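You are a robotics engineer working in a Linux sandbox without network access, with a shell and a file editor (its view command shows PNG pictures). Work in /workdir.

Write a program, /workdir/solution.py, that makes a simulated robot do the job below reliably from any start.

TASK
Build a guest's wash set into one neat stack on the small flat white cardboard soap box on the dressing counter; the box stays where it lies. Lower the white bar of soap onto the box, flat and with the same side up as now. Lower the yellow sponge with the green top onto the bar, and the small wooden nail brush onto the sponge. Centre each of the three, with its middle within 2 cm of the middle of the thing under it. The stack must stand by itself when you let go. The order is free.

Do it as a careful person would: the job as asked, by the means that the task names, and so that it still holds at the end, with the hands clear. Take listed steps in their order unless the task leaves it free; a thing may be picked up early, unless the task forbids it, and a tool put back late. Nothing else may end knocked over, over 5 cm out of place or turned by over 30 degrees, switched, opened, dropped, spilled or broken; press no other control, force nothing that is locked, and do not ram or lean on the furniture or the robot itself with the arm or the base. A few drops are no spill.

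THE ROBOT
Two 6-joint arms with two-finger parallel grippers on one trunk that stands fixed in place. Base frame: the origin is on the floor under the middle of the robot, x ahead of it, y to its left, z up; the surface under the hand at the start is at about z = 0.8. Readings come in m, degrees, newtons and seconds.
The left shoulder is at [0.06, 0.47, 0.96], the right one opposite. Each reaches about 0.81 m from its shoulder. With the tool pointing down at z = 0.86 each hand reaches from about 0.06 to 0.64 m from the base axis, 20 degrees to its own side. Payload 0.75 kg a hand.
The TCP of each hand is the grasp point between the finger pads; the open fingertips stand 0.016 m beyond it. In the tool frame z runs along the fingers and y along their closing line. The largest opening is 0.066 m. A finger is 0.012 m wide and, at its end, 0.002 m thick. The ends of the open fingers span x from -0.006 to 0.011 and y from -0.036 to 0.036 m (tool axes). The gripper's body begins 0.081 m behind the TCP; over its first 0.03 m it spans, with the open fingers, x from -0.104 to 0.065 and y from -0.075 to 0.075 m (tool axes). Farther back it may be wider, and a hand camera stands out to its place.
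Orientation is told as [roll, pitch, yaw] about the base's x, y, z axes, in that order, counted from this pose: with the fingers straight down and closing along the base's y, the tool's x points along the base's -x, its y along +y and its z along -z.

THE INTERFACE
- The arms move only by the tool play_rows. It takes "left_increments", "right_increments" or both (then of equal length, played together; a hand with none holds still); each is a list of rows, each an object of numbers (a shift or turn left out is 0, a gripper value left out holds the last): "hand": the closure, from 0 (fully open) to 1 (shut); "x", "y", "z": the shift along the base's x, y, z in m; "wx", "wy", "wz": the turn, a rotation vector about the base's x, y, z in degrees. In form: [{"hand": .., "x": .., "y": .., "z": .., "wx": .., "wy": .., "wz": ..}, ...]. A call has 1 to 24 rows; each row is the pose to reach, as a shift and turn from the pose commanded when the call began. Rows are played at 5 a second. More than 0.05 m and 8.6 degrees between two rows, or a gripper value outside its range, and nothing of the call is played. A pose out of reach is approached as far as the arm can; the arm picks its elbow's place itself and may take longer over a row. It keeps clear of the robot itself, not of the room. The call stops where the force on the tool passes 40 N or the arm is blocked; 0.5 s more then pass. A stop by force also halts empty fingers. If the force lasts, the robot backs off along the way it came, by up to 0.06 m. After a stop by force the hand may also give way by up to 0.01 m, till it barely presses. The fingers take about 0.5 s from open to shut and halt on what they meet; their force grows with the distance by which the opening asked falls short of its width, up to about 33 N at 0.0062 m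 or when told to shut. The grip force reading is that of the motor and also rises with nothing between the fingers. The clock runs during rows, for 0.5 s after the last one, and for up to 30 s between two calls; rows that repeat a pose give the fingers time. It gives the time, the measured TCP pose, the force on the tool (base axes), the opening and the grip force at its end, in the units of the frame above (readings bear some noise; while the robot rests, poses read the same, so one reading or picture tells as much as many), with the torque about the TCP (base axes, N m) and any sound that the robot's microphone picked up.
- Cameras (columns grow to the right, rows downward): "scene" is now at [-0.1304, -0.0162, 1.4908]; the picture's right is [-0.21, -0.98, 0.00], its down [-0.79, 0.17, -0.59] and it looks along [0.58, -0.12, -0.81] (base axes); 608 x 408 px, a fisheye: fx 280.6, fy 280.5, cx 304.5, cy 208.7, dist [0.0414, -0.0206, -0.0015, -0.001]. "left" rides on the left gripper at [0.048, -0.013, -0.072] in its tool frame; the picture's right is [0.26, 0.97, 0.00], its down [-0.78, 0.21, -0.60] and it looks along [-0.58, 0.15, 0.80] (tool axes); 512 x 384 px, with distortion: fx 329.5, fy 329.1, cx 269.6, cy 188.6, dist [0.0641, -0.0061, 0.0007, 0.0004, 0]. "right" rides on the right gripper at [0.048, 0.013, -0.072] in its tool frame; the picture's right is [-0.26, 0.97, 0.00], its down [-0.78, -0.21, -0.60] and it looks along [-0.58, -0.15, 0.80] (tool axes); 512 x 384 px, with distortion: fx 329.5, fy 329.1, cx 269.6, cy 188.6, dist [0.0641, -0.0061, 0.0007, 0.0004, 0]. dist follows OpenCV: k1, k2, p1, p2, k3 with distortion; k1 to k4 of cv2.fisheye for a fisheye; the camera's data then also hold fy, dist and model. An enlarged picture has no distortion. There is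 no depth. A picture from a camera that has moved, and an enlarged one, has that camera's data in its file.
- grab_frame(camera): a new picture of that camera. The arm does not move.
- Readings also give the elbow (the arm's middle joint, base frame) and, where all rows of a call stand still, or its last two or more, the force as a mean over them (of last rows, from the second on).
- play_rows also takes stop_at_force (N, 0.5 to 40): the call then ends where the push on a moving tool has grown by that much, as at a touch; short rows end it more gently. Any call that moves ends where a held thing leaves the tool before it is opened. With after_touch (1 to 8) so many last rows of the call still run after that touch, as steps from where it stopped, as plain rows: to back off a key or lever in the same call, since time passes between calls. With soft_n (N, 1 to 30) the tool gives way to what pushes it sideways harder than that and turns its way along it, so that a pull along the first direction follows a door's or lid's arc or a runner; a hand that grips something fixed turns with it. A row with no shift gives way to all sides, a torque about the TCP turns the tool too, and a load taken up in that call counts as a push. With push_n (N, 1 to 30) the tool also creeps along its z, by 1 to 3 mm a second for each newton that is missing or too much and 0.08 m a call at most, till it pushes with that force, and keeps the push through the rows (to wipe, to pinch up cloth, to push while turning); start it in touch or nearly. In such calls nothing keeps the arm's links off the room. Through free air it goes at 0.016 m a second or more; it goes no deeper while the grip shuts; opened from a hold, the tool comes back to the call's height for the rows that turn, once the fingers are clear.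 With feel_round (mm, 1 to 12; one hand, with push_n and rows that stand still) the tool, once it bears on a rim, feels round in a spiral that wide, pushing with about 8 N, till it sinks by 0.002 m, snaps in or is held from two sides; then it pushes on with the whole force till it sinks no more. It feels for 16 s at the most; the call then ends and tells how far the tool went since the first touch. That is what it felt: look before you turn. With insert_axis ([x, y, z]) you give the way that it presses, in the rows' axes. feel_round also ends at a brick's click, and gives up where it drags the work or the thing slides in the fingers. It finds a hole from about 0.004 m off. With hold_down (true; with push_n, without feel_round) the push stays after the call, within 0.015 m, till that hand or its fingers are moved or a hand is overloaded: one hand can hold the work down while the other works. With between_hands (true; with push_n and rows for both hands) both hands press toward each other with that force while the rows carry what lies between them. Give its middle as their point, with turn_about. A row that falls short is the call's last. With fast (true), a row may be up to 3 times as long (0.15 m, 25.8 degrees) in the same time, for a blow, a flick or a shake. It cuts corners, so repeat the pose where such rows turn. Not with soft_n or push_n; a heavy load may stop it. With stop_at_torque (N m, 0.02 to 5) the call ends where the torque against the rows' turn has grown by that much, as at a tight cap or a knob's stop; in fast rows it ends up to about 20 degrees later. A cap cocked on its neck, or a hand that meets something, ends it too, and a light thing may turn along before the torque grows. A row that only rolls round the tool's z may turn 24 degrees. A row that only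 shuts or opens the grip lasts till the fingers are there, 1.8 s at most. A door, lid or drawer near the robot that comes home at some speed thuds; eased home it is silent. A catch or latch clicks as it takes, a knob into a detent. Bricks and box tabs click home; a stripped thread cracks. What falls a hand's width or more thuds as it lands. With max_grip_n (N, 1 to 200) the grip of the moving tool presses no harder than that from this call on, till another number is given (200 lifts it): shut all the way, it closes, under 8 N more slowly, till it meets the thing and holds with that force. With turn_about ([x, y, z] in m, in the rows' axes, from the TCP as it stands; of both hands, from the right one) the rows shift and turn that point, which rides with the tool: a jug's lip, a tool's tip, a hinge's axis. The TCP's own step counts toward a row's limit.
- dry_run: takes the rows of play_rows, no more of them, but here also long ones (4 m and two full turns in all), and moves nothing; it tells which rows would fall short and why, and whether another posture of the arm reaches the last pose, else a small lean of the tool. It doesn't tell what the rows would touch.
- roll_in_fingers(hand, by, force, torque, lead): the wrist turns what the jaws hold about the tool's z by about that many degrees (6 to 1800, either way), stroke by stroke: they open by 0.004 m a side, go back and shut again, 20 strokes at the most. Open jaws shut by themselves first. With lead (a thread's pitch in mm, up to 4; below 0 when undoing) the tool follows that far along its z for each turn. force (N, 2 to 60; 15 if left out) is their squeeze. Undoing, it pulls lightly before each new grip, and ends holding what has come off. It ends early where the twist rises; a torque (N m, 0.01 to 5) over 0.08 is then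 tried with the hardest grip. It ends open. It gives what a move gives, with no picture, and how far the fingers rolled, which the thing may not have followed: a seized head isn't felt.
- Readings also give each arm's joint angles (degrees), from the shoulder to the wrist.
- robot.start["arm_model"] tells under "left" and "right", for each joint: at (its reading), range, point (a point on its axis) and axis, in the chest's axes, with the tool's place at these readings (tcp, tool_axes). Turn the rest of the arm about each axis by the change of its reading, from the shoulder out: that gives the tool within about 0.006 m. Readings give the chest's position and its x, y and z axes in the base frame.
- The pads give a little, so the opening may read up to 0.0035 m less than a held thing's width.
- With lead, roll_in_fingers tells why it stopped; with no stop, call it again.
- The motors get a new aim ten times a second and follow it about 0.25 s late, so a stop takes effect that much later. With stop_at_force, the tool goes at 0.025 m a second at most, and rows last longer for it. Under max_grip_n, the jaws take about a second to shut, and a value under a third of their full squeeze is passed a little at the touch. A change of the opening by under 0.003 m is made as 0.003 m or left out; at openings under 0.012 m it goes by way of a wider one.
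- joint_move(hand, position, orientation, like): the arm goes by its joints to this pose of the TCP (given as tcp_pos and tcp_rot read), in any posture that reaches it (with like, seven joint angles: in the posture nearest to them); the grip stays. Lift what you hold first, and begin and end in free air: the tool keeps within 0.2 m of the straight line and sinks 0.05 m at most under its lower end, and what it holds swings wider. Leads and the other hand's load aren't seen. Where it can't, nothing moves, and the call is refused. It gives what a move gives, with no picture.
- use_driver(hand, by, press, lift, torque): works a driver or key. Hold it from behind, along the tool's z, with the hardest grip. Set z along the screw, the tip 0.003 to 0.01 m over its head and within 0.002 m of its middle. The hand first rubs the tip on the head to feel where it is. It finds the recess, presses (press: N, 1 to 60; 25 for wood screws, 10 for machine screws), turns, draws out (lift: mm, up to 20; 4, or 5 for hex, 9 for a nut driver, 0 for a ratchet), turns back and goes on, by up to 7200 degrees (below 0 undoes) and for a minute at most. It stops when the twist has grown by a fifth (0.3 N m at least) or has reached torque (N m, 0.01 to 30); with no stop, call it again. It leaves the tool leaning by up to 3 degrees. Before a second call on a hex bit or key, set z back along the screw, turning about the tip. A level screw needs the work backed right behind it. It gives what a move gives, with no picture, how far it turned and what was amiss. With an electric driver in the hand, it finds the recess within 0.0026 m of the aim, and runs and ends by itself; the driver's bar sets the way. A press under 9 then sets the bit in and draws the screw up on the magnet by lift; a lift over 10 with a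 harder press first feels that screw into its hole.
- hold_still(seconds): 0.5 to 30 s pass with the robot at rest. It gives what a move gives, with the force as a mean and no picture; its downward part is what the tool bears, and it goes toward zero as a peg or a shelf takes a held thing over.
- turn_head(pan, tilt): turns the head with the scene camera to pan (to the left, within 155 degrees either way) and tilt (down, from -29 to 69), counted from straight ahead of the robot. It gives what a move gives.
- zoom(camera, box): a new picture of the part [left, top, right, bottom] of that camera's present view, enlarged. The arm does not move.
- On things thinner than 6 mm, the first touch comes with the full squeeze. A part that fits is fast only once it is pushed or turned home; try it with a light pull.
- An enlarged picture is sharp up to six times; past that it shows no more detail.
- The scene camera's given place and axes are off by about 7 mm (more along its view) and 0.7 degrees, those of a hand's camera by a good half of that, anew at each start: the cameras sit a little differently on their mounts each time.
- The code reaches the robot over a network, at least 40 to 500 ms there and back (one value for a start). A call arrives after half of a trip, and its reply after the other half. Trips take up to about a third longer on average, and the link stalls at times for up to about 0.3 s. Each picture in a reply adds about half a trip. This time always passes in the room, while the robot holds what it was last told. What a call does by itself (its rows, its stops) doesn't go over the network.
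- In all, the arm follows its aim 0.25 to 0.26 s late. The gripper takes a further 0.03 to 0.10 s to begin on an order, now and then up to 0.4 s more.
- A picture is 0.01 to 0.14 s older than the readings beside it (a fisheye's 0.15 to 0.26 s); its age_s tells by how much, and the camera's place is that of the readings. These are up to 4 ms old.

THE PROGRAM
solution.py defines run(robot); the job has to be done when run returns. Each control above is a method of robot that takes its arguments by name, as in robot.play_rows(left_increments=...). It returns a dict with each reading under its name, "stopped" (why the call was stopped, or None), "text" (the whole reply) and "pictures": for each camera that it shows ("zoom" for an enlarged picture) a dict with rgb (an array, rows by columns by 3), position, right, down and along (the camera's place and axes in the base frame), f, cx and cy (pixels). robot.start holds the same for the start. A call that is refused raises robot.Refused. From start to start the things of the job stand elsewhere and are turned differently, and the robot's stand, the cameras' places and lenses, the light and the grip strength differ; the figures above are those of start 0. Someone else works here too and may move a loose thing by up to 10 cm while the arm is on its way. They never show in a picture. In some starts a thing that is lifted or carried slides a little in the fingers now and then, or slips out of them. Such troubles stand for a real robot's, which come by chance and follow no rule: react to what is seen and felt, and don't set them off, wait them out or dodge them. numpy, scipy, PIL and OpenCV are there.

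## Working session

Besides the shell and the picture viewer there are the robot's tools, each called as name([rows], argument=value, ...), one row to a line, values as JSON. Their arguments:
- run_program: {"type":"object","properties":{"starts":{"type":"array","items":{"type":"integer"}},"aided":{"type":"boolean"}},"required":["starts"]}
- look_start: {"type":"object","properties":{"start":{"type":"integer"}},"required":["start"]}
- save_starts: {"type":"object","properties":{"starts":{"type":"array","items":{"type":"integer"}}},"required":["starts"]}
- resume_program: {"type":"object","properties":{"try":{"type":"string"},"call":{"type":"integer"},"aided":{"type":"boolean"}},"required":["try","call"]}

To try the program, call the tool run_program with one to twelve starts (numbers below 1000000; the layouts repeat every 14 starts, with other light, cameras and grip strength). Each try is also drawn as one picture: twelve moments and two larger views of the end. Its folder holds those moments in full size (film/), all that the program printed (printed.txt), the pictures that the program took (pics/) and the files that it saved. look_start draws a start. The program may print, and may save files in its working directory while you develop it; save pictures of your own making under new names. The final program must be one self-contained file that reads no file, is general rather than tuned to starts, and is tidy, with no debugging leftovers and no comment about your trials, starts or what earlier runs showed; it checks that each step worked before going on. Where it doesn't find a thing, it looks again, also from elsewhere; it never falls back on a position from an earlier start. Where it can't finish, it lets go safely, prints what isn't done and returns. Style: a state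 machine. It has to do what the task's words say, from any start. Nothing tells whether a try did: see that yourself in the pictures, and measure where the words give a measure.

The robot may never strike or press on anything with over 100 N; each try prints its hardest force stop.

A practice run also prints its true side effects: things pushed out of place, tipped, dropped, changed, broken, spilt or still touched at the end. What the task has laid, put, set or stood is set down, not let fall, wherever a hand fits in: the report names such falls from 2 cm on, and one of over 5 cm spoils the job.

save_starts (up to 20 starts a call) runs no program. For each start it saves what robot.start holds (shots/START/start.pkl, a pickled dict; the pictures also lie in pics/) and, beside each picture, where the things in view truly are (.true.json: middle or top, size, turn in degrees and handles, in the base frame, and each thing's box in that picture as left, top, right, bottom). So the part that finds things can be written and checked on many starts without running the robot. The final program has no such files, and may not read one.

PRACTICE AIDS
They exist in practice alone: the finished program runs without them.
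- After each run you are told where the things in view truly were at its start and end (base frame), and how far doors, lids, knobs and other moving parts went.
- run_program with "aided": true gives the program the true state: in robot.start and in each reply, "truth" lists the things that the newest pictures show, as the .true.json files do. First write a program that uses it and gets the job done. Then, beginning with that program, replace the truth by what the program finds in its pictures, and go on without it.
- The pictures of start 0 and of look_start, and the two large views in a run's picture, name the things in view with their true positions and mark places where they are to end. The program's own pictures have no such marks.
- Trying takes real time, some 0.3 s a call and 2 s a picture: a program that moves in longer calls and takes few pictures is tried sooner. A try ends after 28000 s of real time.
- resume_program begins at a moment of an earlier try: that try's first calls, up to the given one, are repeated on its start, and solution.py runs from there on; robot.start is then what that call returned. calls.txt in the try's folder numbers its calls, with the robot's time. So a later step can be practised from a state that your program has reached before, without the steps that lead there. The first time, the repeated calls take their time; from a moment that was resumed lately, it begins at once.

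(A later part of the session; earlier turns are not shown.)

```bash
cd /workdir && cat src/p5_arm.py
```

```text
# -------------------------------------------------------------------------------------- arms

class Trouble(Exception):
    """A step did not go as it should."""


class Rig:
    """The robot with its latest readings and the pose that each arm was last told."""

    def __init__(self, robot):
        self.robot, self.readings = robot, dict(robot.start)
        self.commands = {side: self.pose(side) for side in SHOULDERS}

    def pose(self, side):
        return attitude(*self.readings[f"{side}_tcp_rot"][::-1]), np.array(self.readings[f"{side}_tcp_pos"])

    def call(self, control, **arguments):
        try:
            reply = getattr(self.robot, control)(**arguments)
        except self.robot.Refused as refusal:
            raise Trouble(f"{control} was refused: {refusal}") from refusal
        self.readings.update(reply)
        if reply.get("stopped"):
            self.commands = {side: self.pose(side) for side in SHOULDERS}
            raise Trouble(f"a move was stopped: {reply['stopped']}")
        for side in SHOULDERS:
            if f"{side} hand out of reach" in reply["text"]:
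                self.commands[side] = self.pose(side)
                raise Trouble(f"the {side} hand fell short")
        return reply

    def picture(self, control, **arguments):
        return next(iter(self.call(control, **arguments)["pictures"].values()))


class Arm:
    """One arm's moves and its hand camera."""

    def __init__(self, rig, side):
        self.rig, self.side = rig, side
        self.first_posture = list(rig.readings[f"{side}_joint angles"])
        self.camera_offset = np.zeros(3)
        self.counter = None
        self.tilt, self.tilt_spread = np.zeros(2), 3.5

    @property
    def pose(self):
        return self.rig.pose(self.side)

    @property
    def command(self):
        return self.rig.commands[self.side]

    @property
    def opening(self):
        return self.rig.readings[f"{self.side}_gripper_width"]

    @property
    def usual_error(self):
        """What is known beforehand of the error of the hand's pose: its tilt as last measured."""
        return np.array([0, 0, 0, *self.tilt, 0])

    def play(self, poses, opening=None, **options):
        for first in range(0, len(poses), 18):
            batch, (axes, point) = poses[first:first + 18], self.command
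            rows = [dict(zip(("x", "y", "z", "wx", "wy", "wz"),
                             map(float, [*(pose[1] - point), *turn_vector(pose[0] @ axes.T)]))) for pose in batch]
            if opening is not None:
                rows[0]["hand"] = closure(opening)
            self.rig.call("play_rows", **{f"{self.side}_increments": rows}, **options)
            self.rig.commands[self.side] = batch[-1]

    def set_opening(self, opening, force=200):
        self.play([self.command] * 4, opening, max_grip_n=force)

    def let_go(self, opening):
        """Open little by little, so that nothing springs out of the fingers."""
        steps = np.arange(opening, self.opening, -0.004)[::-1]
        self.rig.call("play_rows", **{f"{self.side}_increments": [
            {"hand": closure(step)} for step in [*steps, opening, opening]]})

    def glide(self, goal, pace=0.012):
        """A short straight move of the command, at so many m a row."""
        self.play(straight(self.command, goal, pace) + [goal])

    def creep(self, goal, climb, stuck=False):
        """A small exact move: the shoulder alone climbs, and the wrist alone points the hand at the goal.

        The elbow rests and the shoulder keeps one direction, so their friction does not bend the path.
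        A shoulder that has just reversed may be stuck, and is then not counted on to follow.
        """
        shoulder = SHOULDERS[self.side]
        radius = (self.pose[1] - shoulder) * [1, 1, 0]
        rotation = turn(np.degrees(np.cross(radius, UP) * climb / (radius @ radius)))
        tilt = rotation, shoulder - rotation @ shoulder
        axes, point = self.pose if stuck else compose(tilt, self.pose)
        along = axes[:, 2]
        aim = along[:2] + np.clip((goal[1] - point)[:2], -0.008, 0.008) / WRIST_LENGTH
        swivel = np.degrees(np.cross(along, np.append(aim, -np.sqrt(max(1 - aim @ aim, 0.05)))))
        swivel += along * np.clip((turn_vector(goal[0] @ axes.T) - swivel)[2] / along[2], -4, 4)
        axes, point = compose(tilt, self.command)
        wrist, axes = point - WRIST_LENGTH * axes[:, 2], turn(swivel) @ axes
        self.glide((axes, wrist + WRIST_LENGTH * axes[:, 2]), 0.006)

    def rise(self, height):
        """Straight up from where the hand is."""
        start = self.pose
        for _ in range(14):
            risen = self.pose[1][2] - start[1][2]
            if risen > height:
                break
            self.creep(start, 0.008 if risen < 0.012 else 0.012, stuck=risen < 0.002)

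    def line_up(self, goal, height):
        """Come down to a height over a goal."""
        for _ in range(6):
            self.creep(goal, min(0.0, goal[1][2] + height - self.pose[1][2]))
            miss = self.pose[1] - goal[1]
            if np.hypot(*miss[:2]) < 0.0015 and miss[2] < height + 0.004:
                break

    def sink(self, goal, floor):
        """Come down over a goal in small steps; true if the hand is held up before it gets to the floor."""
        heights = [self.pose[1][2]]
        while heights[-1] > floor:
            stalled = len(heights) > 1 and heights[-2] - heights[-1] < 0.0007
            self.creep(self.pose if stalled else goal, -0.002, stuck=stalled)
            heights.append(self.pose[1][2])
            if len(heights) > 4 and heights[-5] - heights[-1] < 0.002:
                self.creep(self.pose, 0.005, stuck=True)
                return True
        return False

    def steer(self, point):
        """Go straight to a point in small steps, each making up for how the hand trails its command."""
        for waypoint in np.linspace(self.pose[1], point, int(np.linalg.norm(point - self.pose[1]) / 0.007) + 2)[1:]:
            miss = waypoint - self.pose[1]
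            if np.linalg.norm(miss) > 0.035:
                raise Trouble(f"the {self.side} hand is held up")
            self.glide((self.command[0], self.command[1] + np.clip(miss, -0.012, 0.012)))

    def travel(self, goal, obstacles, load=None):
        """A long move that passes over the obstacles with the hand and with the points of its load."""
        points = hand_points(self.opening) if load is None else np.vstack([hand_points(self.opening), load])
        poses = self.swing(self.command, goal)
        floors = []
        for pose in poses:
            body = placed(points, pose)
            floors.append(pose[1][2] + max(np.max(
                obstacle.top + 0.06 - body[:, 2], initial=-1.0, where=look_up(obstacle.distance, body) < 0.04)
                for obstacle in obstacles))
        floors = np.minimum(np.maximum.accumulate(floors), np.maximum.accumulate(floors[::-1])[::-1])
        floors = maximum_filter1d(floors, 3)
        rows = [self.command]
        for pose in [raised(pose, max(0.0, floor - pose[1][2])) for pose, floor in zip(poses, floors)]:
            rows += straight(rows[-1], pose, 0.025)
        self.play(rows[1:] + rows[-1:])

    def swing(self, start, goal):
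        """Poses between two, the wrist going straight and turning the way that its stop allows."""
        ends = []
        for axes, point in (start, goal):
            heading, angles = posture(self.side, axes, point)[1], angles_of(axes)
            angles[0] = heading + wrap(angles[0] - heading)
            ends.append(np.array([*(point - WRIST_LENGTH * axes[:, 2])[:2], point[2], *angles]))
        change = ends[1] - ends[0]
        length = np.linalg.norm(change[:3]) + 0.1 * np.radians(abs(change[3]))
        poses = []
        for state in np.linspace(*ends, int(max(length / 0.022, np.linalg.norm(change[3:]) / 7.5)) + 2):
            axes = attitude(*state[3:])
            poses.append((axes, state[:3] + WRIST_LENGTH * axes[:, 2] * [1, 1, 0]))
        return poses

    def parking_pose(self, most_twist):
        """At the side, out of the head camera's sight, with the wrist's twist much as it is."""
        heading = posture(self.side, *self.command)[1]
        twist = np.clip(wrap(angles_of(self.command[0])[0] - heading), -most_twist, most_twist)
        point = np.array([0.30, 0.9 * SHOULDERS[self.side][1], 1.04])
        return attitude(posture(self.side, attitude(0), point)[1] + twist), point

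    def park(self, obstacles):
        self.travel(self.parking_pose(150), obstacles)

    def anchor(self):
        """Park by the joints, in the first posture, so that later shifts count from a known pose."""
        axes, point = self.parking_pose(120)
        self.rig.call("joint_move", hand=self.side, position=point.tolist(),
                      orientation=angles_of(axes)[::-1].tolist(), like=self.first_posture)
        self.rig.commands[self.side] = axes, point

    def calibrate(self):
        """Find where the hand camera sits on its mount from the open fingers in its picture."""
        view = View(self.rig.picture("grab_frame", camera=self.side))
        axes, point = self.pose
        fingers = {sign: Shape((), "dark", finger(sign, self.opening, 0.035)) for sign in (1, -1)}
        offset, _, support = fit(view, fingers, lambda shift: dict.fromkeys(fingers, (axes, point + axes @ shift)),
                                 np.zeros(3), np.eye(3) / 0.004 ** 2, (30, 20, 12, 6, 3, 3))
        found = min(share.confirmed for share in support.values()) > 0.45
        if found:
            self.camera_offset = offset
        return found

    def look(self):
        picture = self.rig.picture("grab_frame", camera=self.side)
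        view = View(picture, -self.pose[0] @ self.camera_offset, self.counter)
        for sign in (1, -1):
            view.hidden |= cv2.dilate(view.silhouette(finger(sign, self.opening, 0.068), self.pose), np.ones((7, 7)))
        if self.counter is None:
            self.counter = view.counter
        return view


def closure(opening):
    return float(np.clip(1 - opening / FULL_OPENING, 0, 1))


def straight(start, goal, pace):
    """Evenly spaced poses after start, up to goal."""
    shift, twist = goal[1] - start[1], turn_vector(goal[0] @ start[0].T)
    count = int(max(np.linalg.norm(shift) / pace, np.linalg.norm(twist) / 8)) + 1
    return [(turn(twist * share) @ start[0], start[1] + shift * share) for share in np.arange(1, count + 1) / count]


def peeking(pose, point):
    """A pose, swivelled about the wrist if need be so that a point is well within the camera's picture."""
    axes, wrist = pose[0], pose[1] - WRIST_LENGTH * pose[0][:, 2]
    x, _, z = (point - wrist) @ axes
    axes = axes @ turn([0, max(0.0, np.degrees(np.arctan2(x, z)) + 9), 0])
    return axes, wrist + WRIST_LENGTH * axes[:, 2]


def motion(values, centre):
    """The frame that turns about a centre by values[3:6] degrees and shifts by values[:3]."""
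    rotation = turn(values[3:6])
    return rotation, centre + values[:3] - rotation @ centre


def corrected(view, pose, error):
    """A hand camera's view from where it truly is, given the error of the hand's pose."""
    return view.shifted(motion(error, pose[1]))


class Sighting:
    """Follows a pile in the hand camera, and so learns how far the hand is from where it reads.

    The top of the pile is the reference. All other things have some play, and help to tell the tilt.
    """

    def __init__(self, arm, pile, things):
        self.arm, self.names, self.things = arm, list(pile), {**things, **pile}
        self.error = arm.usual_error
        self.covariance = np.diag(np.square([0.02, 0.02, 0.008, arm.tilt_spread, arm.tilt_spread, 5]))
        self.drift = np.array([0.002, 0.002, 0.002, 0.7, 0.7, 0.7])
        self.view = None

    def true(self, pose):
        return turn(self.error[3:]) @ pose[0], pose[1] + self.error[:3]

    def reading(self, pose):
        return turn(self.error[3:]).T @ pose[0], pose[1] - self.error[:3]

    def find(self):
        view, top = self.arm.look(), self.names[-1]
        results = []
        for guess in candidates(view, {top: self.things[top]}, turns=(-15, 0, 15)):
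            offset = self.things[top].point - guess[top].point
            if np.linalg.norm(offset) < 0.05:
                error, covariance, pile, support = self._fit(view, [*offset, *self.error[3:]], (24, 24, 14, 8))
                if abs(error[2]) < 0.018 and np.hypot(*error[3:5]) < 10:
                    results.append((likeness(corrected(view, self.arm.pose, error), pile, support), error, covariance))
        sureness, *state = max(results, key=lambda result: result[0], default=(0.0,))
        if sureness < LIKELY:
            raise Trouble(f"the {top} is not where it was")
        self.error, self.covariance = state

    def follow(self):
        self.covariance = self.covariance + np.diag(self.drift ** 2)
        view = self.arm.look()
        error, covariance, _, support = self._fit(view, self.error, (14, 8))
        if confirmed(support) < 0.5:
            raise Trouble(f"the {self.names[-1]} has moved")
        self.error, self.covariance, self.view = error, covariance, corrected(view, self.arm.pose, error)

    def fix_tilt(self):
        """Keep the tilt from here on: close up, rounded outlines would only lead it astray."""
        self.arm.tilt, self.arm.tilt_spread = self.error[3:5], 1.8
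        self.drift[3:5] = 0.0
        self.covariance = np.linalg.inv(np.linalg.inv(self.covariance) + np.diag([0, 0, 0, 400, 400, 0]))

    def _fit(self, view, start, spans):
        centre = self.arm.pose[1]
        play = np.ravel([[1e-5, 1e-5, 0.01] if name == self.names[-1] else [0.004, 0.004, 3] for name in self.things])

        def frames_of(values):
            back = inverse(motion(values, centre))
            return {name: compose(back, spot.frame) for name, spot in nudged(self.things, values[6:]).items()}

        information = block_diag(np.linalg.inv(self.covariance), np.diag(play ** -2.0))
        mean = np.append(self.error, 0 * play)
        shapes = shapes_of(self.things)
        values = fit(view, shapes, frames_of, mean, information, spans, np.append(start, 0 * play))[0]
        if self.names == ["box", "soap"]:
            frame = frames_of(values)["soap"]
            offset = lettering(view, frame)
            if offset is not None:
                values[:3] -= frame[0] @ offset
        values, posterior, support = fit(view, shapes, frames_of, mean, information, (5, 3, 3), values)
        spots = nudged(self.things, values[6:])
        return (values[:6], np.linalg.inv(posterior)[:6, :6],
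                {name: spots[name] for name in self.names}, {name: support[name] for name in self.names})
```

```bash
cd /workdir && cat src/p6_job.py debug.py; cat ev.py sm.py t_v.py
```

```text
# ------------------------------------------------------------------------------ state machine

HEAD_VIEWS = ((4, 48, (185, 130, 425, 290)), (-12, 52, (140, 90, 470, 310)), (22, 52, (140, 90, 470, 310)))
HAND_VIEWS = (("left", 0.31, 0.26), ("left", 0.31, 0.1), ("right", 0.31, -0.08))
CENTRED = 0.016
DOUBTFUL = 2
MOST_TROUBLES = 16
MOST_MOVES = 30


class State(Enum):
    PREPARE = auto()
    SURVEY = auto()
    SEARCH = auto()
    PLAN = auto()
    SHOVE = auto()
    AIM = auto()
    APPROACH = auto()
    GRASP = auto()
    CARRY = auto()
    LOWER = auto()
    OVERTURN = auto()
    RELEASE = auto()
    RETREAT = auto()
    RECOVER = auto()
    GIVE_UP = auto()
    DONE = auto()


class Job:
    """Each state is a method that does one step, checks it and names the next state.

    Doubts count how often in a row a thing was not as it seemed; a doubtful one is moved before all else.
    """

    def __init__(self, robot):
        self.rig = Rig(robot)
        self.arms = {side: Arm(self.rig, side) for side in SHOULDERS}
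        self.arm = self.arms["left"]
        self.things, self.pile, self.last_seen, self.doubts = {}, {"box": Spot(BOX)}, {}, Counter()
        self.overview = self.planner = self.move = self.sighting = self.aimed = self.held = None
        self.failed_states, self.moves, self.attempts = [], 0, 0

    def run(self):
        state = State.PREPARE
        while state is not State.DONE:
            try:
                state = getattr(self, state.name.lower())()
            except Trouble as trouble:
                print(f"{state.name}: {trouble}")
                self.failed_states.append(state)
                state = State.RECOVER if len(self.failed_states) < 2 * MOST_TROUBLES else State.GIVE_UP

    # What the states share.

    def obstacles(self, without=None):
        if self.planner is None:
            return [everywhere(COUNTER_Z + 0.1)]
        return [everywhere(COUNTER_Z - 0.015), self.planner.clutter, *obstacles_of(self.things, without)]

    def head_view(self, pan, tilt, box):
        self.rig.call("turn_head", pan=pan, tilt=tilt)
        return View(self.rig.picture("zoom", camera="scene", box=list(box)))

    def hand_view(self, side, x, y):
        self.arm = self.arms[side]
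        self.arm.travel((attitude(0, 10), np.array([x, y, 1.02])), self.obstacles())
        view = self.arm.look()
        self.arm.park(self.obstacles())
        return view

    def take_in(self, view):
        """Add what a view shows to the known things; true once all four are known."""
        self.things = with_loose(view, self.things) if self.things else interpret(view, self.pile)
        self.last_seen.update(self.things)
        return len(self.things) == len(LAYERS)

    def glimpse_rest(self):
        """Take patches of colour for the things that lie askew; true if each has one."""
        things = self.things or with_loose(self.overview, {"box": self.last_seen["box"]})
        patches = {name: glimpse(without_things(self.overview, things), name, self.last_seen.get(name, things["box"]))
                   for name in LAYERS if name not in things}
        if None in patches.values():
            return False
        self.things = {**things, **patches}
        self.doubts |= Counter(dict.fromkeys(patches, DOUBTFUL))
        return True

    def begin(self, move):
        self.move, self.arm, self.aimed, self.attempts = move, self.arms[move.side], None, 0
        if not move.grip.force:
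            return State.SHOVE
        return State.AIM if move.target.is_stacked else State.APPROACH

    def settle_over(self, pile, goal, height):
        """Find a pile from above and come down to a height over a goal pose on or beside it."""
        arm, top = self.arm, list(pile.values())[-1]
        sighting, middle = Sighting(arm, pile, self.things), top.point + UP * 0.6 * top.shape.size[2]
        high, low = raised(goal, height + 0.035), raised(goal, height)
        arm.travel(peeking(high, middle), self.obstacles())
        sighting.find()
        for pose in (high, low):
            arm.glide(sighting.reading(peeking(pose, middle)))
            sighting.follow()
        sighting.fix_tilt()
        arm.glide(sighting.reading(low))
        return sighting

    def settle_beside(self, spot, goal):
        """Come over a goal pose, guided by the nearest thing beyond doubt if there is one near a spot."""
        known = [name for name in self.things.keys() - list(self.pile)[:-1]
                 if self.doubts[name] < DOUBTFUL and self.things[name].distance(spot) < 0.1]
        if not known:
            self.arm.travel(raised(goal, 0.05), self.obstacles())
            return Sighting(self.arm, {}, {})
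        guide = min(known, key=lambda name: self.things[name].distance(spot))
        self.doubts[guide] += 1
        sighting = self.settle_over(self.pile if guide in self.pile else {guide: self.things[guide]}, goal, 0.05)
        self.doubts[guide] = 0
        return sighting

    def holding(self):
        return self.held is not None and self.move.grip.widths[0] < self.arm.opening < self.move.grip.widths[1]

    def check_hold(self):
        if not self.holding():
            raise Trouble(f"the {self.move.name} is not in the fingers")

    def release_pose(self):
        return (self.aimed or self.sighting).reading(compose(self.move.target.frame, inverse(self.held)))

    # The states.

    def prepare(self):
        """Take both hands out of the head camera's sight and measure their cameras' mounts."""
        for arm in self.arms.values():
            self.arm = arm
            arm.park(self.obstacles())
            arm.anchor()
            for _ in range(2):
                if arm.calibrate():
                    break
                arm.glide((arm.command[0], arm.command[1] + [0.05, 0, 0]), 0.025)
        return State.SURVEY

    def survey(self):
        self.things, self.overview = {}, self.head_view(*HEAD_VIEWS[0])
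        return State.PLAN if self.take_in(self.overview) else State.SEARCH

    def search(self):
        """Look for what is missing with the head turned, then by colour, then with the hands' cameras."""
        found = (any(map(self.take_in, starmap(self.head_view, HEAD_VIEWS)))
                 or self.move and self.glimpse_rest()
                 or any(map(self.take_in, starmap(self.hand_view, HAND_VIEWS)))
                 or self.last_seen and self.glimpse_rest())
        return State.PLAN if found else State.GIVE_UP

    def plan(self):
        """Judge the stack as it stands, and choose the next move."""
        things = self.things
        self.planner = planner = self.planner or Planner(*clutter_and_edge(self.overview, things))
        self.pile = pile = {name: things[name] for name in LAYERS if name == "box" or things[name].is_stacked}
        *covered, top = pile
        centred = all(pile[lower].distance(pile[upper]) < CENTRED for lower, upper in zip(covered, LAYERS[1:]))
        if centred and top == LAYERS[-1]:
            print("The stack stands.")
            return State.DONE
        self.moves += 1
        if self.moves > MOST_MOVES or len(self.failed_states) > MOST_TROUBLES:
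            return State.GIVE_UP
        unfit = [name for name in LAYERS[1:] if name not in covered
                 and (things[name].is_standing or self.doubts[name] >= DOUBTFUL)]
        if not unfit:
            return self.begin(planner.next_move(things, pile) if centred else planner.aside(top, things, pile))
        name = min(unfit, key=self.doubts.get)
        liftable = name == top and not things[name].is_standing and self.doubts[name] < 2 * DOUBTFUL
        return self.begin(planner.aside(name, things, pile) if liftable else planner.shove(name, things))

    def shove(self):
        """Push a thing that stands, leans or has no room for the fingers, so that it lies flat and free."""
        move, arm = self.move, self.arm
        start, end = (compose(spot.frame, move.grip.frame) for spot in (move.source, move.target))
        arm.set_opening(move.grip.opening)
        sighting = self.settle_beside(move.source, start)
        self.doubts[move.name] += 1
        start, end = sighting.reading(start), sighting.reading(end)
        arm.line_up(start, 0.026)
        arm.sink(start, start[1][2])
        if arm.pose[1][2] > start[1][2] + 0.014:
            raise Trouble(f"the fingers do not get down behind the {move.name}")
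        arm.steer(end[1])
        arm.steer(end[1] + (start[1] - end[1]) * 0.012 / move.source.distance(move.target))
        arm.rise(0.035)
        self.things[move.name], self.doubts[move.name] = move.target, 0
        return State.RETREAT

    def aim(self):
        """Measure the stack with the empty hand, from the posture in which it will set the thing down."""
        move, arm, top = self.move, self.arm, list(self.pile)[-1]
        goal = compose(move.target.frame, move.grip.frame)
        self.doubts[top] += 1
        self.aimed = self.settle_over(self.pile, goal, 0.03)
        self.aimed.follow()
        pose = self.aimed.reading(goal)
        arm.creep(pose, min(0.0, pose[1][2] + 0.016 - arm.pose[1][2]))
        self.aimed.follow()
        self.doubts[top] = 0
        arm.rise(0.02)
        return State.APPROACH

    def approach(self):
        """Come down around the thing, steered by the hand camera.

        After a mishap the soap may lie upside down, which shows by its lack of lettering.
        """
        move, arm = self.move, self.arm
        goal = compose(move.source.frame, move.grip.frame)
        self.doubts[move.name] += 1
        arm.set_opening(move.grip.opening)
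        pile = {**self.pile, move.name: move.source} if move.source.is_stacked else {move.name: move.source}
        self.sighting = sighting = self.settle_over(pile, goal, 0.05)
        sighting.follow()
        if move.name == "soap":
            self.move = replace(move, source=rocked(sighting.view, move.source))
            if self.failed_states and move.target.is_stacked and lettering(sighting.view, move.source.frame) is None:
                print("The soap lies upside down.")
                arm.park(self.obstacles())
                return self.begin(self.planner.overturning("soap", self.things, self.pile))
        for height in (0.038, 0.028, 0.017, 0.007, 0.0):
            mark = raised(goal, height)
            for _ in range(5):
                pose = sighting.reading(mark)
                arm.creep(pose, min(0.0, pose[1][2] - arm.pose[1][2]))
                sighting.follow()
                along, across, above = (sighting.true(arm.pose)[1] - mark[1]) @ turn(UP * angles_of(goal[0])[0])
                if abs(across) < 0.002 and abs(along) < 0.003 and above < 0.003:
                    break
            else:
                raise Trouble(f"the hand does not settle over the {move.name}")
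        return State.GRASP

    def grasp(self):
        """Close the fingers, which centres the thing between them, and lift it."""
        move, arm = self.move, self.arm
        axes, point = compose(inverse(self.sighting.true(arm.pose)), move.source.frame)
        self.held = axes, point - (axes @ move.grip.frame[1] + point) * [0, 1, 0]
        arm.set_opening(0.0, move.grip.force)
        self.check_hold()
        arm.rise(0.015)
        self.check_hold()
        self.doubts[move.name] = 0
        return State.CARRY

    def carry(self):
        move, arm = self.move, self.arm
        if move.target.is_stacked:
            self.pile[move.name] = move.target
        load = placed(move.source.footprint(), compose(self.held, inverse(move.source.frame)))
        arm.travel(raised(self.release_pose(), 0.048), self.obstacles(move.name), load)
        self.check_hold()
        return State.OVERTURN if move.target.is_overturned else State.LOWER

    def lower(self):
        """Line up high enough to allow for a slide in the fingers, then come down until the thing is borne.

        The sponge gives too much for that to show, and neither it nor what lies on it is pressed.
        """
        arm, move, goal = self.arm, self.move, self.release_pose()
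        arm.rise(goal[1][2] + 0.03 - arm.pose[1][2])
        arm.glide(raised(goal, 0.04))
        arm.line_up(goal, 0.022)
        soft = move.name == "sponge" or move.target.z > COUNTER_Z + 0.05
        borne = arm.sink(goal, goal[1][2] - (0.02 if not soft else 0.001 if self.aimed else 0.004))
        self.check_hold()
        if not (borne or soft):
            raise Trouble(f"nothing bears the {move.name}")
        return State.RELEASE

    def overturn(self):
        """Stand the thing on its end, so that it comes to lie on its other face when it is let go."""
        arm, goal = self.arm, self.release_pose()
        arm.glide(raised(goal, 0.03))
        arm.steer(goal[1])
        self.check_hold()
        return State.RELEASE

    def release(self):
        move, arm = self.move, self.arm
        arm.let_go(move.grip.opening)
        self.held = None
        self.things[move.name] = move.target
        if arm.opening < move.grip.opening - 0.004:
            raise Trouble("the fingers do not open")
        arm.rise(0.035)
        return State.RETREAT

    def retreat(self):
        self.arm.park(self.obstacles())
        return State.SURVEY

    def recover(self):
        """Try again with what is still held, else take it back; with an empty hand, start afresh."""
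        arm, move = self.arm, self.move
        if move is not None:
            self.planner.shun(move)
        if self.holding():
            self.attempts += 1
            if self.attempts > 1:
                self.move, self.aimed = replace(move, target=move.source), None
            arm.rise(0.015)
            return State.CARRY
        if self.held is not None:
            self.held = None
            arm.set_opening(move.grip.opening)
        arm.rise(0.035)
        if self.failed_states[-1] is State.RETREAT:
            arm.anchor()
        return State.RETREAT if self.planner else State.PREPARE

    def give_up(self):
        """Set down what is still held right where it is, and tell what is not done."""
        with suppress(Trouble):
            if self.holding():
                self.arm.sink(self.arm.pose, COUNTER_Z)
                self.release()
        undone = [name for name in LAYERS[1:] if name not in self.things or not self.things[name].is_stacked]
        print("Not done:", ", ".join(undone) or "centring")
        return State.DONE


def run(robot):
    Job(robot).run()


# DEBUG
import pickle, sys, traceback
np.set_printoptions(suppress=True, linewidth=200, precision=1)
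_N = {'soap box': 'box', 'bar of soap': 'soap', 'sponge': 'sponge', 'nail brush': 'brush'}
_T, _LOG, _F, _C = {}, [], [], []
_print = print
def print(*a): _F.append(' '.join(map(str, a)))
def _truth(rep):
    t = rep.get('truth') or []
    if isinstance(t, dict): t = t.get('things', sum([v.get('things', []) if isinstance(v, dict) else v for v in t.values() if not isinstance(v, float)], []))
    for o in t:
        if o['name'] in _N:
            if 'corners' in o:
                c = np.array(o['corners']); _C[:] = [c]
                d = min([a - b for i, a in enumerate(c) for b in c[:i]], key=lambda d: abs(np.linalg.norm(d) - 0.09))
                yaw = np.degrees(np.arctan2(d[1], d[0])); tilt = f"+{(o['top_z'] - o['centre'][2]) * 1e3 - 16:.0f}"
            else: yaw, tilt = o['yaw'], o.get('tilt')
            _T[_N[o['name']]] = (np.array(o['centre']), yaw, tilt)
def _tt(): return ' '.join(f"{n}({c[0]*1e3:.0f},{c[1]*1e3:.0f},{c[2]*1e3:.0f},y{y:.0f},t{t})" for n, (c, y, t) in _T.items())
_call = Rig.call
def call(self, control, **kw):
    self.n = getattr(self, 'n', 0) + 1
    try: return _call(self, control, **kw)
    finally:
        _truth(self.readings)
        _LOG.append(('call', self.n, control, kw, {k: v for k, v in self.readings.items() if k not in ('pictures', 'truth', 'arm_model')}, dict(self.commands), dict(_T)))
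Rig.call = call
_look = Arm.look
def look(self):
    v = _look(self); self.seen = v
    return v
Arm.look = look
def _snap(arm):
    v = arm.seen; pic = dict(v.picture); pic['rgb'] = cv2.imencode('.png', pic['rgb'])[1]
    return dict(n=arm.rig.n, pic=pic, side=arm.side, pose=arm.pose, opening=arm.opening, offset=arm.camera_offset, counter=arm.counter, truth=dict(_T))
def _sp(g): return {n: (s.x, s.y, s.z, s.yaw, s.tilt_x, s.tilt_y, POSTURES[n].index(s.shape)) for n, s in g.items()}
_fit0 = Sighting._fit
def _fit1(self, *a):
    r = _fit0(self, *a); self.sure.append(round(float(confirmed(r[3])), 2)); self.last = r; return r
Sighting._fit = _fit1
def _sight(name):
    f = getattr(Sighting, name)
    def g(self):
        before = (self.error.copy(), self.covariance.copy(), self.drift.copy(), name); self.sure = []
        try: return f(self)
        finally:
            _LOG.append(('sight', _snap(self.arm), _sp(self.last[2] if self.sure else {n: self.things[n] for n in self.names}), _sp(self.things), before, self.error.copy(), self.sure))
            print('   #%d' % self.arm.rig.n, self.names[-1], self.sure, 't', self.error[:3] * 1e3, 'w', self.error[3:], 'z', round(self.arm.pose[1][2] * 1e3))
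    setattr(Sighting, name, g)
_sight('find'); _sight('follow')
_cal = Arm.calibrate
def _cal1(self):
    r = _cal(self); print('   cal', self.side, r, self.camera_offset * 1e3); return r
Arm.calibrate = _cal1
def _inhand(job, tag, look=True):
    arm, n = job.arm, job.move.name
    if look: arm.look(); _LOG.append(('pic', _snap(arm), n, job.held, tag))
    if n in _T: print('   hand', tag, '#%d' % arm.rig.n, ((_T[n][0] - arm.pose[1]) @ arm.pose[0] - job.r0) * 1e3, 'yaw', round(wrap(_T[n][1] - angles_of(arm.pose[0])[0] - job.y0, 180)), 'tilt', _T[n][2], 'w', arm.opening)
_interpret = interpret
def interpret(view, pile, *a):
    r = _interpret(view, pile, *a); pic = dict(view.picture); pic['rgb'] = cv2.imencode('.png', pic['rgb'])[1]
    _LOG.append(('survey', pic, _sp(pile), _sp(r), dict(_T)))
    print('   seen', ' '.join(f"{n}({s.x*1e3:.0f},{s.y*1e3:.0f},{s.z*1e3:.0f},y{s.yaw:.0f},p{POSTURES[n].index(s.shape)})" for n, s in r.items()), '| true', _tt())
    return r
def _rel():
    out = []
    for lo, up in zip(LAYERS, LAYERS[1:]):
        if lo in _T and up in _T and _T[up][0][2] > _T[lo][0][2] + 0.015:
            d = (_T[up][0] - _T[lo][0]) @ turn(UP * _T['soap'][1]) * 1e3
            out.append(f"{up}({d[0]:.0f},{d[1]:.0f},{d[2]:.0f},y{wrap(_T[up][1] - _T[lo][1], 180):.0f},t{_T[up][2]})")
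    return ' '.join(out)
def _wrap(name):
    f = getattr(Job, name)
    def g(self):
        print(' ' + name.upper(), '#%d' % getattr(self.rig, 'n', 0), 't', self.rig.readings['clock'])
        if name == 'grasp' and self.move.name in _T:
            c = _T[self.move.name]; self.r0 = (c[0] - self.arm.pose[1]) @ self.arm.pose[0]; self.y0 = c[1] - angles_of(self.arm.pose[0])[0]
        if name == 'release':
            g_ = self.release_pose(); print('   at', (self.arm.pose[1] - g_[1]) * 1e3, angles_of(self.arm.pose[0]) - angles_of(g_[0])); _inhand(self, 'down', False); print('   before', _rel())
        r = f(self)
        if name in ('grasp', 'carry'): _inhand(self, name, PICS)
        if name == 'survey': print('   stack', _rel())
        if name == 'shove': self.arm.look(); print('   shoved', _tt())
        return r
    setattr(Job, name, g)
PICS = False
_begin = Job.begin
def _begin1(self, m):
    print(' MOVE', m.name + ('' if m.grip.force else '-SHOVE') + '-FLIP' * bool(m.target.is_overturned) + '-p%d' % POSTURES[m.name].index(m.source.shape) * (m.source.shape is not POSTURES[m.name][0]), m.side, m.grip.heading, m.grip.lean, f'c{m.cost:.0f}', *[f"({s.x*1e3:.0f},{s.y*1e3:.0f},{s.z*1e3:.0f},y{s.yaw:.0f})" for s in (m.source, m.target)])
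    return _begin(self, m)
Job.begin = _begin1
_glimpse = Job.glimpse_rest
def _gl(self):
    r = _glimpse(self); print(' GLIMPSE', r, dict(self.doubts), {n: (round(s.x * 1e3), round(s.y * 1e3), round(s.yaw)) for n, s in self.things.items()}); return r
Job.glimpse_rest = _gl
INJECT = 0
_rng, _drops = [], []
_carry = Job.carry
def _carry1(self):
    if not _rng: _rng.append(np.random.default_rng(int(abs(self.rig.robot.start['left_tcp_pos'][0]) * 1e4 + abs(self.rig.robot.start['right_tcp_pos'][1]) * 1e7) + INJECT))
    if INJECT and self.move.name not in _drops and self.move.target.is_stacked and _rng[0].random() < 0.75:
        _drops.append(self.move.name); arm = self.arm
        def play(poses, opening=None, **o):
            del arm.play
            d = np.array([np.linalg.norm((compose(p, self.held)[1] - self.move.target.point)[:2]) for p in poses])
            k = int(np.argmin(np.abs(d - _rng[0].uniform(0.025, 0.09)))); arm.play(poses[:k + 1] + [poses[k]])
            arm.set_opening(FULL_OPENING); arm.look(); print(f'!! dropped {self.move.name} at {d[k] * 1e3:.0f}', _tt()); raise Trouble('injected')
        arm.play = play
    return _carry(self)
Job.carry = _carry1
for _s in State:
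    if hasattr(Job, _s.name.lower()): _wrap(_s.name.lower())
RESUME = False
_init = Job.__init__
def _init1(self, robot):
    _init(self, robot)
    if RESUME:
        self.head_view(*HEAD_VIEWS[0]); self.failed_states.append(State.CARRY); self.move = True
        for lo, n in zip((None,) + LAYERS, LAYERS):
            c, y, _ = _T[n]
            if lo and (c[2] < _T[lo][0][2] + 0.025 or np.linalg.norm((c - _T[lo][0])[:2]) > 0.03): break
            self.pile[n] = Spot(POSTURES[n][0], c[0], c[1], self.pile[lo].top if lo else COUNTER_Z, y)
Job.__init__ = _init1
_run = run
def run(robot):
    _truth(robot.start)
    try: _run(robot)
    except Exception: _F.append(traceback.format_exc()); _print(traceback.format_exc()[-200:])
    open('log.txt', 'w').write('\n'.join(_F) + '\n'); pickle.dump(_LOG, open('log.pkl', 'wb'))
    _print('; '.join(l[:46] for l in _F if not l.startswith((' ', 'Traceback')) and 'injected' not in l), _rel())
import sys,glob,re
for r in sys.argv[1:]:
  for f in sorted(glob.glob(f'runs/{r}*/log.txt')):
    print('==',f[5:-8]); last=''
    for l in open(f):
        l=re.sub(r'\s+',' ',l.rstrip()).replace('[ ','[').replace('. ',' ').replace('.]',']').replace('np.float64','')
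        if l.startswith(' MOVE'): print(' M',re.sub(r' \(.*\) ',' ',l[6:]).replace(',800,',','),end=';')
        elif l.startswith(' ASKEW'): n=l.split()[1]; print('\n',l.split('|')[0],re.search(n+r'\(.*?\)',l)[0])
        elif l.startswith(' GLIMPSE'): print(' G',l[9:].split('}')[0],end=';')
        elif l.startswith(' shoved'): print(' ->',' '.join(re.findall(r'(?:soap|sponge|brush|box)\(.*?\)',l)),end=';')
        elif l.startswith('!!'): print('\n',l)
        elif not l.startswith(' ') and 'injected' not in l: print('\n *',l[:70],end=';')
    print()
import sys,glob,re
for r in sys.argv[1:]:
    f=glob.glob(f'runs/{r}*/log.txt')[0]; print('==',f); out=''
    for l in open(f):
        l=re.sub(r'\s+',' ',l.rstrip()).replace('[ ','[').replace(' ]',']').replace('. ',' ').replace('.]',']')
        if l.startswith(' MOVE'): out+='\n'+l[6:].replace(',800,',',')
        elif l.startswith(' hand'): out+=' |'+re.sub(r'hand |yaw |tilt |w 0','',l)
        elif l.startswith(' at '): out+=' |'+l
        elif l.startswith(' stack') : out+=' => '+l[6:]
        elif not l.startswith(' '): out+=' !! '+l[:60]
    print(out)
from rp import *
import sys
ims=[]
for a in sys.argv[1:]:
    r,ns=a.split(':'); L=log(r)
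    for n in map(int,ns.split(',')):
        e=min([e for e in L if e[0] in('sight','pic')],key=lambda e:abs(e[1]['n']-n))
        ar=FakeArm(e[1]); v=ar.look()
        if e[0]=='sight': im=draw(v.shifted(motion(e[5],ar.pose[1])),[(s.shape.vertices,s.frame) for k,s in spots(e[2]).items()])
        else: im=draw(v,[(POSTURES[e[2]][0].vertices,compose(ar.pose,e[3]))]) if e[3] is not None else v.picture['rgb'].copy()
        ims.append(label(im,f"{r[-2:]} #{e[1]['n']} {e[0]}"))
sheet(ims,3,'v/a.png',gamma=0.8,scale=0.8)
```

```bash
cd /workdir && sed -n 1,140p runs/023_start37/log.txt | cut -c1-210
```

```text
 PREPARE #2 t 285.3
   cal left False [0. 0. 0.]
   cal left False [0. 0. 0.]
   cal right False [0. 0. 0.]
   cal right False [0. 0. 0.]
 SURVEY #15 t 299.3
   seen box(418,66,800,y10,p0) soap(420,64,834,y-170,p0) sponge(464,273,800,y119,p3) brush(368,170,800,y0,p0) | true soap(410,72,849,y11,t0) box(412,70,817,y-169,t0) sponge(457,278,833,y121,t+16) brush(361,175,
   stack soap(-2,2,32,y0,t0)
 PLAN #17 t 300.4
 MOVE sponge-SHOVE-p3 left 450 20 c1 (464,273,800,y119) (552,321,800,y119)
 SHOVE #17 t 300.4
   #21 sponge [0.93, 0.66] t [  1.9 -13.2   7.1] w [ 1.6 -0.6 -2.7] z 954
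   #23 sponge [0.87] t [  2.7 -12.7   7.9] w [ 1.6 -0.4 -2.6] z 943
   #25 sponge [0.84] t [  2.9 -12.3   7.6] w [ 1.5 -0.2 -2.4] z 920
   shoved soap(410,72,849,y11,t0) box(412,70,817,y-169,t0) sponge(530,317,833,y121,t+16) brush(361,175,817,y0,t0)
 RETREAT #65 t 356.3
 SURVEY #66 t 360.2
   seen box(418,66,800,y-171,p0) soap(416,68,834,y9,p0) sponge(538,311,800,y119,p3) brush(368,170,800,y0,p0) | true soap(410,72,849,y11,t0) box(412,70,817,y-169,t0) sponge(530,317,833,y121,t+16) brush(361,175,8
   stack soap(-2,2,32,y0,t0)
 PLAN #68 t 361.3
 MOVE sponge-SHOVE-p3 left 450 20 c3 (538,311,800,y119) (625,361,800,y119)
 SHOVE #68 t 361.3
   #71 sponge [0.93, 0.6] t [  3.8 -12.7   7.3] w [ 1. -0. -2.] z 954
   #73 sponge [0.95] t [  4.3 -12.    7.1] w [ 1.1  0.  -1.9] z 941
   #75 sponge [0.92] t [  3.8 -11.6   6.8] w [ 1.  -0.  -1.9] z 921
   shoved soap(410,72,849,y11,t0) box(412,70,817,y-169,t0) sponge(594,354,833,y121,t+16) brush(361,175,817,y0,t0)
 RETREAT #116 t 413.4
 SURVEY #117 t 417.5
   seen box(418,66,800,y-171,p0) soap(416,68,834,y9,p0) sponge(601,348,800,y119,p3) brush(368,170,800,y0,p0) | true soap(410,72,849,y11,t0) box(412,70,817,y-169,t0) sponge(594,354,833,y-59,t+16) brush(361,175,8
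   stack soap(-2,2,32,y0,t0)
 PLAN #119 t 418.6
 MOVE sponge-SHOVE-p3 left 90 20 c4 (601,348,800,y119) (514,299,800,y119)
 SHOVE #119 t 418.6
   #122 sponge [0.73] t [-2.3 -1.3  1.7] w [ 0.9 -0.3 -2.7] z 937
   #124 sponge [0.67] t [-2.3 -1.3  1.9] w [ 0.8 -0.3 -2.8] z 934
   #126 sponge [0.67] t [-2.2 -1.3  2. ] w [ 0.6 -0.5 -2.9] z 903
   shoved soap(410,72,849,y11,t0) box(412,70,817,y-169,t0) sponge(549,328,816,y-60,t+0) brush(361,175,817,y0,t0)
 RETREAT #169 t 473.0
 SURVEY #170 t 477.0
   seen box(418,66,800,y-171,p0) soap(416,68,834,y9,p0) sponge(557,322,800,y119,p1) brush(368,170,800,y0,p0) | true soap(410,72,849,y11,t0) box(412,70,817,y-169,t0) sponge(549,328,816,y-60,t+0) brush(361,175,81
   stack soap(-2,2,32,y0,t0)
 PLAN #172 t 478.1
 MOVE sponge-p1 left -45 13 c4 (557,322,800,y119) (370,305,800,y90)
 APPROACH #172 t 478.1
   #176 sponge [1.0, 0.81] t [ 9.9 -5.2  4.6] w [ 0.5 -0.4 -1.4] z 923
   #178 sponge [0.99] t [10.3 -4.2  4.3] w [ 0.2 -0.2 -1.3] z 906
   #180 sponge [0.97] t [10.1 -3.6  4.2] w [ 0.  -0.1 -1.3] z 890
   #182 sponge [1.0] t [10.5 -3.7  4.5] w [ 0.  -0.1 -1.3] z 870
   #184 sponge [1.0] t [10.7 -3.7  4.1] w [ 0.  -0.1 -1.4] z 862
   #186 sponge [1.0] t [10.6 -3.8  4.1] w [ 0.  -0.1 -1.4] z 856
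   #188 sponge [1.0] t [10.5 -3.7  4.1] w [ 0.  -0.1 -1.4] z 853
   #190 sponge [1.0] t [10.8 -3.8  3.8] w [ 0.  -0.1 -1.3] z 843
   #192 sponge [1.0] t [10.8 -3.7  3.9] w [ 0.  -0.1 -1.4] z 834
   #194 sponge [1.0] t [10.4 -3.5  3.2] w [ 0.  -0.1 -1.3] z 823
 GRASP #194 t 503.3
   hand grasp #200 [-1.3  0.1  0.5] yaw 4 tilt +2 w 0.0403
 CARRY #200 t 512.7
   hand carry #201 [-0.8 -0.3  1.9] yaw 3 tilt +3 w 0.0403
 LOWER #201 t 515.5
 RELEASE #216 t 531.9
   at [ 0.2  0.  -5.4] [0.5 1.3 1.9]
   hand down #216 [ 0.7  0.9 -4.8] yaw 1 tilt +3 w 0.0384
   before soap(-2,2,32,y0,t0)
 RETREAT #223 t 543.2
 SURVEY #224 t 546.4
   seen box(418,66,800,y-171,p0) soap(416,68,834,y9,p0) sponge(370,304,800,y-87,p1) brush(368,170,800,y0,p0) | true soap(410,72,849,y11,t0) box(412,70,817,y-169,t0) sponge(361,308,816,y94,t+0) brush(361,175,817
   stack soap(-2,2,32,y0,t0)
 PLAN #226 t 547.5
 MOVE sponge-p1 left 45 13 c1 (370,304,800,y-87) (416,68,864,y9)
 AIM #226 t 547.5
   #229 soap [0.87, 0.83] t [ 6.1 -4.1 -5.1] w [ 0.3 -0.2 -1. ] z 966
   #231 soap [0.8] t [ 5.8 -5.1 -4.8] w [ 0.5 -0.4 -0.9] z 954
   #233 soap [0.77] t [ 6.9 -4.4 -2.1] w [ 0.3 -0.5 -0.8] z 926
   #235 soap [0.82] t [ 6.5 -5.4 -0.9] w [ 0.3 -0.5 -0.9] z 910
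   #237 soap [0.91] t [ 6.2 -5.7 -0.5] w [ 0.3 -0.5 -1.1] z 908
 APPROACH #241 t 565.4
   #244 sponge [1.0, 0.67] t [  9.3 -11.3   2.2] w [ 0.8 -0.4 -0.6] z 917
   #246 sponge [1.0] t [  9.7 -11.5   2.7] w [ 1.1 -0.3 -0.5] z 915
   #248 sponge [1.0] t [  9.6 -10.2   2.8] w [ 0.7 -0.2 -0.5] z 895
   #250 sponge [1.0] t [  9.6 -10.    2.7] w [ 0.6 -0.2 -0.6] z 876
   #252 sponge [1.0] t [ 9.8 -9.9  1.8] w [ 0.6 -0.2 -0.5] z 864
   #254 sponge [0.98] t [ 9.5 -9.5  2.3] w [ 0.6 -0.2 -0.5] z 855
   #256 sponge [1.0] t [ 9.2 -9.   3.1] w [ 0.6 -0.2 -0.5] z 842
   #258 sponge [1.0] t [ 9.  -8.9  3.1] w [ 0.6 -0.2 -0.4] z 834
   #260 sponge [1.0] t [ 8.9 -8.7  3. ] w [ 0.6 -0.2 -0.4] z 824
 GRASP #260 t 583.0
   hand grasp #265 [0.5 1.  1.6] yaw -2 tilt +4 w 0.0405
 CARRY #265 t 591.7
   hand carry #266 [-22.5   4.6  24. ] yaw -44 tilt +36 w 0.0359
 LOWER #266 t 595.9
 RELEASE #279 t 610.2
   at [ 0.4 -0.5 -1.8] [0.6 0.2 2.5]
   hand down #279 [-1.3  3.6 12.1] yaw -9 tilt +26 w 0.0291
   before sponge(-22,64,56,y-6,t+26)
 RETREAT #287 t 623.6
 SURVEY #289 t 628.8
   seen box(418,69,800,y-166,p0) soap(416,70,834,y14,p0) sponge(403,68,864,y-178,p1) brush(368,170,800,y0,p0) | true soap(441,14,815,y8,t0) box(412,71,817,y-169,t0) sponge(418,75,850,y-2,t+0) brush(361,175,817,
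   stack sponge(-14,64,35,y-10,t+0)
 PLAN #291 t 629.9
 MOVE brush left 0 20 c3 (368,170,800,y-180) (403,67,896,y-178)
 AIM #291 t 629.9
   #295 sponge [0.99, 0.21] t [0. 0. 0.] w [ 0.7 -0.2  0. ] z 986
AIM: the sponge is not where it was
 RECOVER #295 t 643.6
 RETREAT #302 t 652.8
 SURVEY #304 t 658.2
   seen box(418,68,800,y-167,p0) soap(416,70,834,y13,p0) sponge(401,68,864,y-178,p1) brush(368,170,800,y0,p0) | true soap(441,14,815,y8,t0) box(412,71,817,y-169,t0) sponge(418,75,850,y-2,t+0) brush(361,175,817,
   stack sponge(-14,64,35,y-10,t+0)
 PLAN #306 t 659.3
 MOVE brush left 0 28 c3 (368,170,800,y-180) (401,67,896,y-178)
 AIM #306 t 659.3
   #309 sponge [1.0, 0.35] t [0. 0. 0.] w [ 0.7 -0.2  0. ] z 981
AIM: the sponge is not where it was
 RECOVER #309 t 669.2
 RETREAT #315 t 677.1
 SURVEY #317 t 682.7
   seen box(419,68,800,y-168,p0) soap(417,70,834,y12,p0) sponge(400,68,864,y-178,p1) brush(368,170,800,y-0,p0) | true soap(441,14,815,y8,t0) box(412,71,817,y-169,t0) sponge(418,75,850,y-2,t+0) brush(361,175,817
   stack sponge(-14,64,35,y-10,t+0)
 PLAN #319 t 683.8
 MOVE sponge-p1 left 45 13 c5 (400,68,864,y-178) (370,305,800,y-90)
 APPROACH #319 t 683.8
   #323 sponge [0.31, 0.26] t [0. 0. 0.] w [ 0.7 -0.2  0. ] z 987
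APPROACH: the sponge is not where it was
 RECOVER #323 t 694.7
 RETREAT #330 t 703.6
 SURVEY #332 t 709.7
   seen box(419,67,800,y-169,p0) soap(417,69,834,y11,p0) sponge(400,68,864,y-178,p1) brush(368,170,800,y-0,p0) | true soap(441,14,815,y8,t0) box(412,71,817,y-169,t0) sponge(418,75,850,y-2,t+0) brush(361,175,817
   stack sponge(-14,64,35,y-10,t+0)
 PLAN #334 t 710.8
 MOVE sponge-p1 left 45 13 c7 (400,68,864,y-178) (370,305,800,y-90)
 APPROACH #334 t 710.8
   #338 sponge [0.3, 0.19] t [0. 0. 0.] w [ 0.7 -0.2  0. ] z 986
APPROACH: the sponge is not where it was
 RECOVER #338 t 722.2
 RETREAT #345 t 731.1
 SURVEY #347 t 737.1
   seen box(419,67,800,y-169,p0) soap(417,69,834,y11,p0) sponge(400,68,864,y-178,p1) brush(368,170,800,y-0,p0) | true soap(441,14,815,y8,t0) box(412,71,817,y-169,t0) sponge(418,75,850,y-2,t+0) brush(361,175,817
   stack sponge(-14,64,35,y-10,t+0)
 PLAN #349 t 738.2
 MOVE sponge-SHOVE-p1 left 270 20 c3 (400,68,864,y-178) (406,-72,864,y-178)
```

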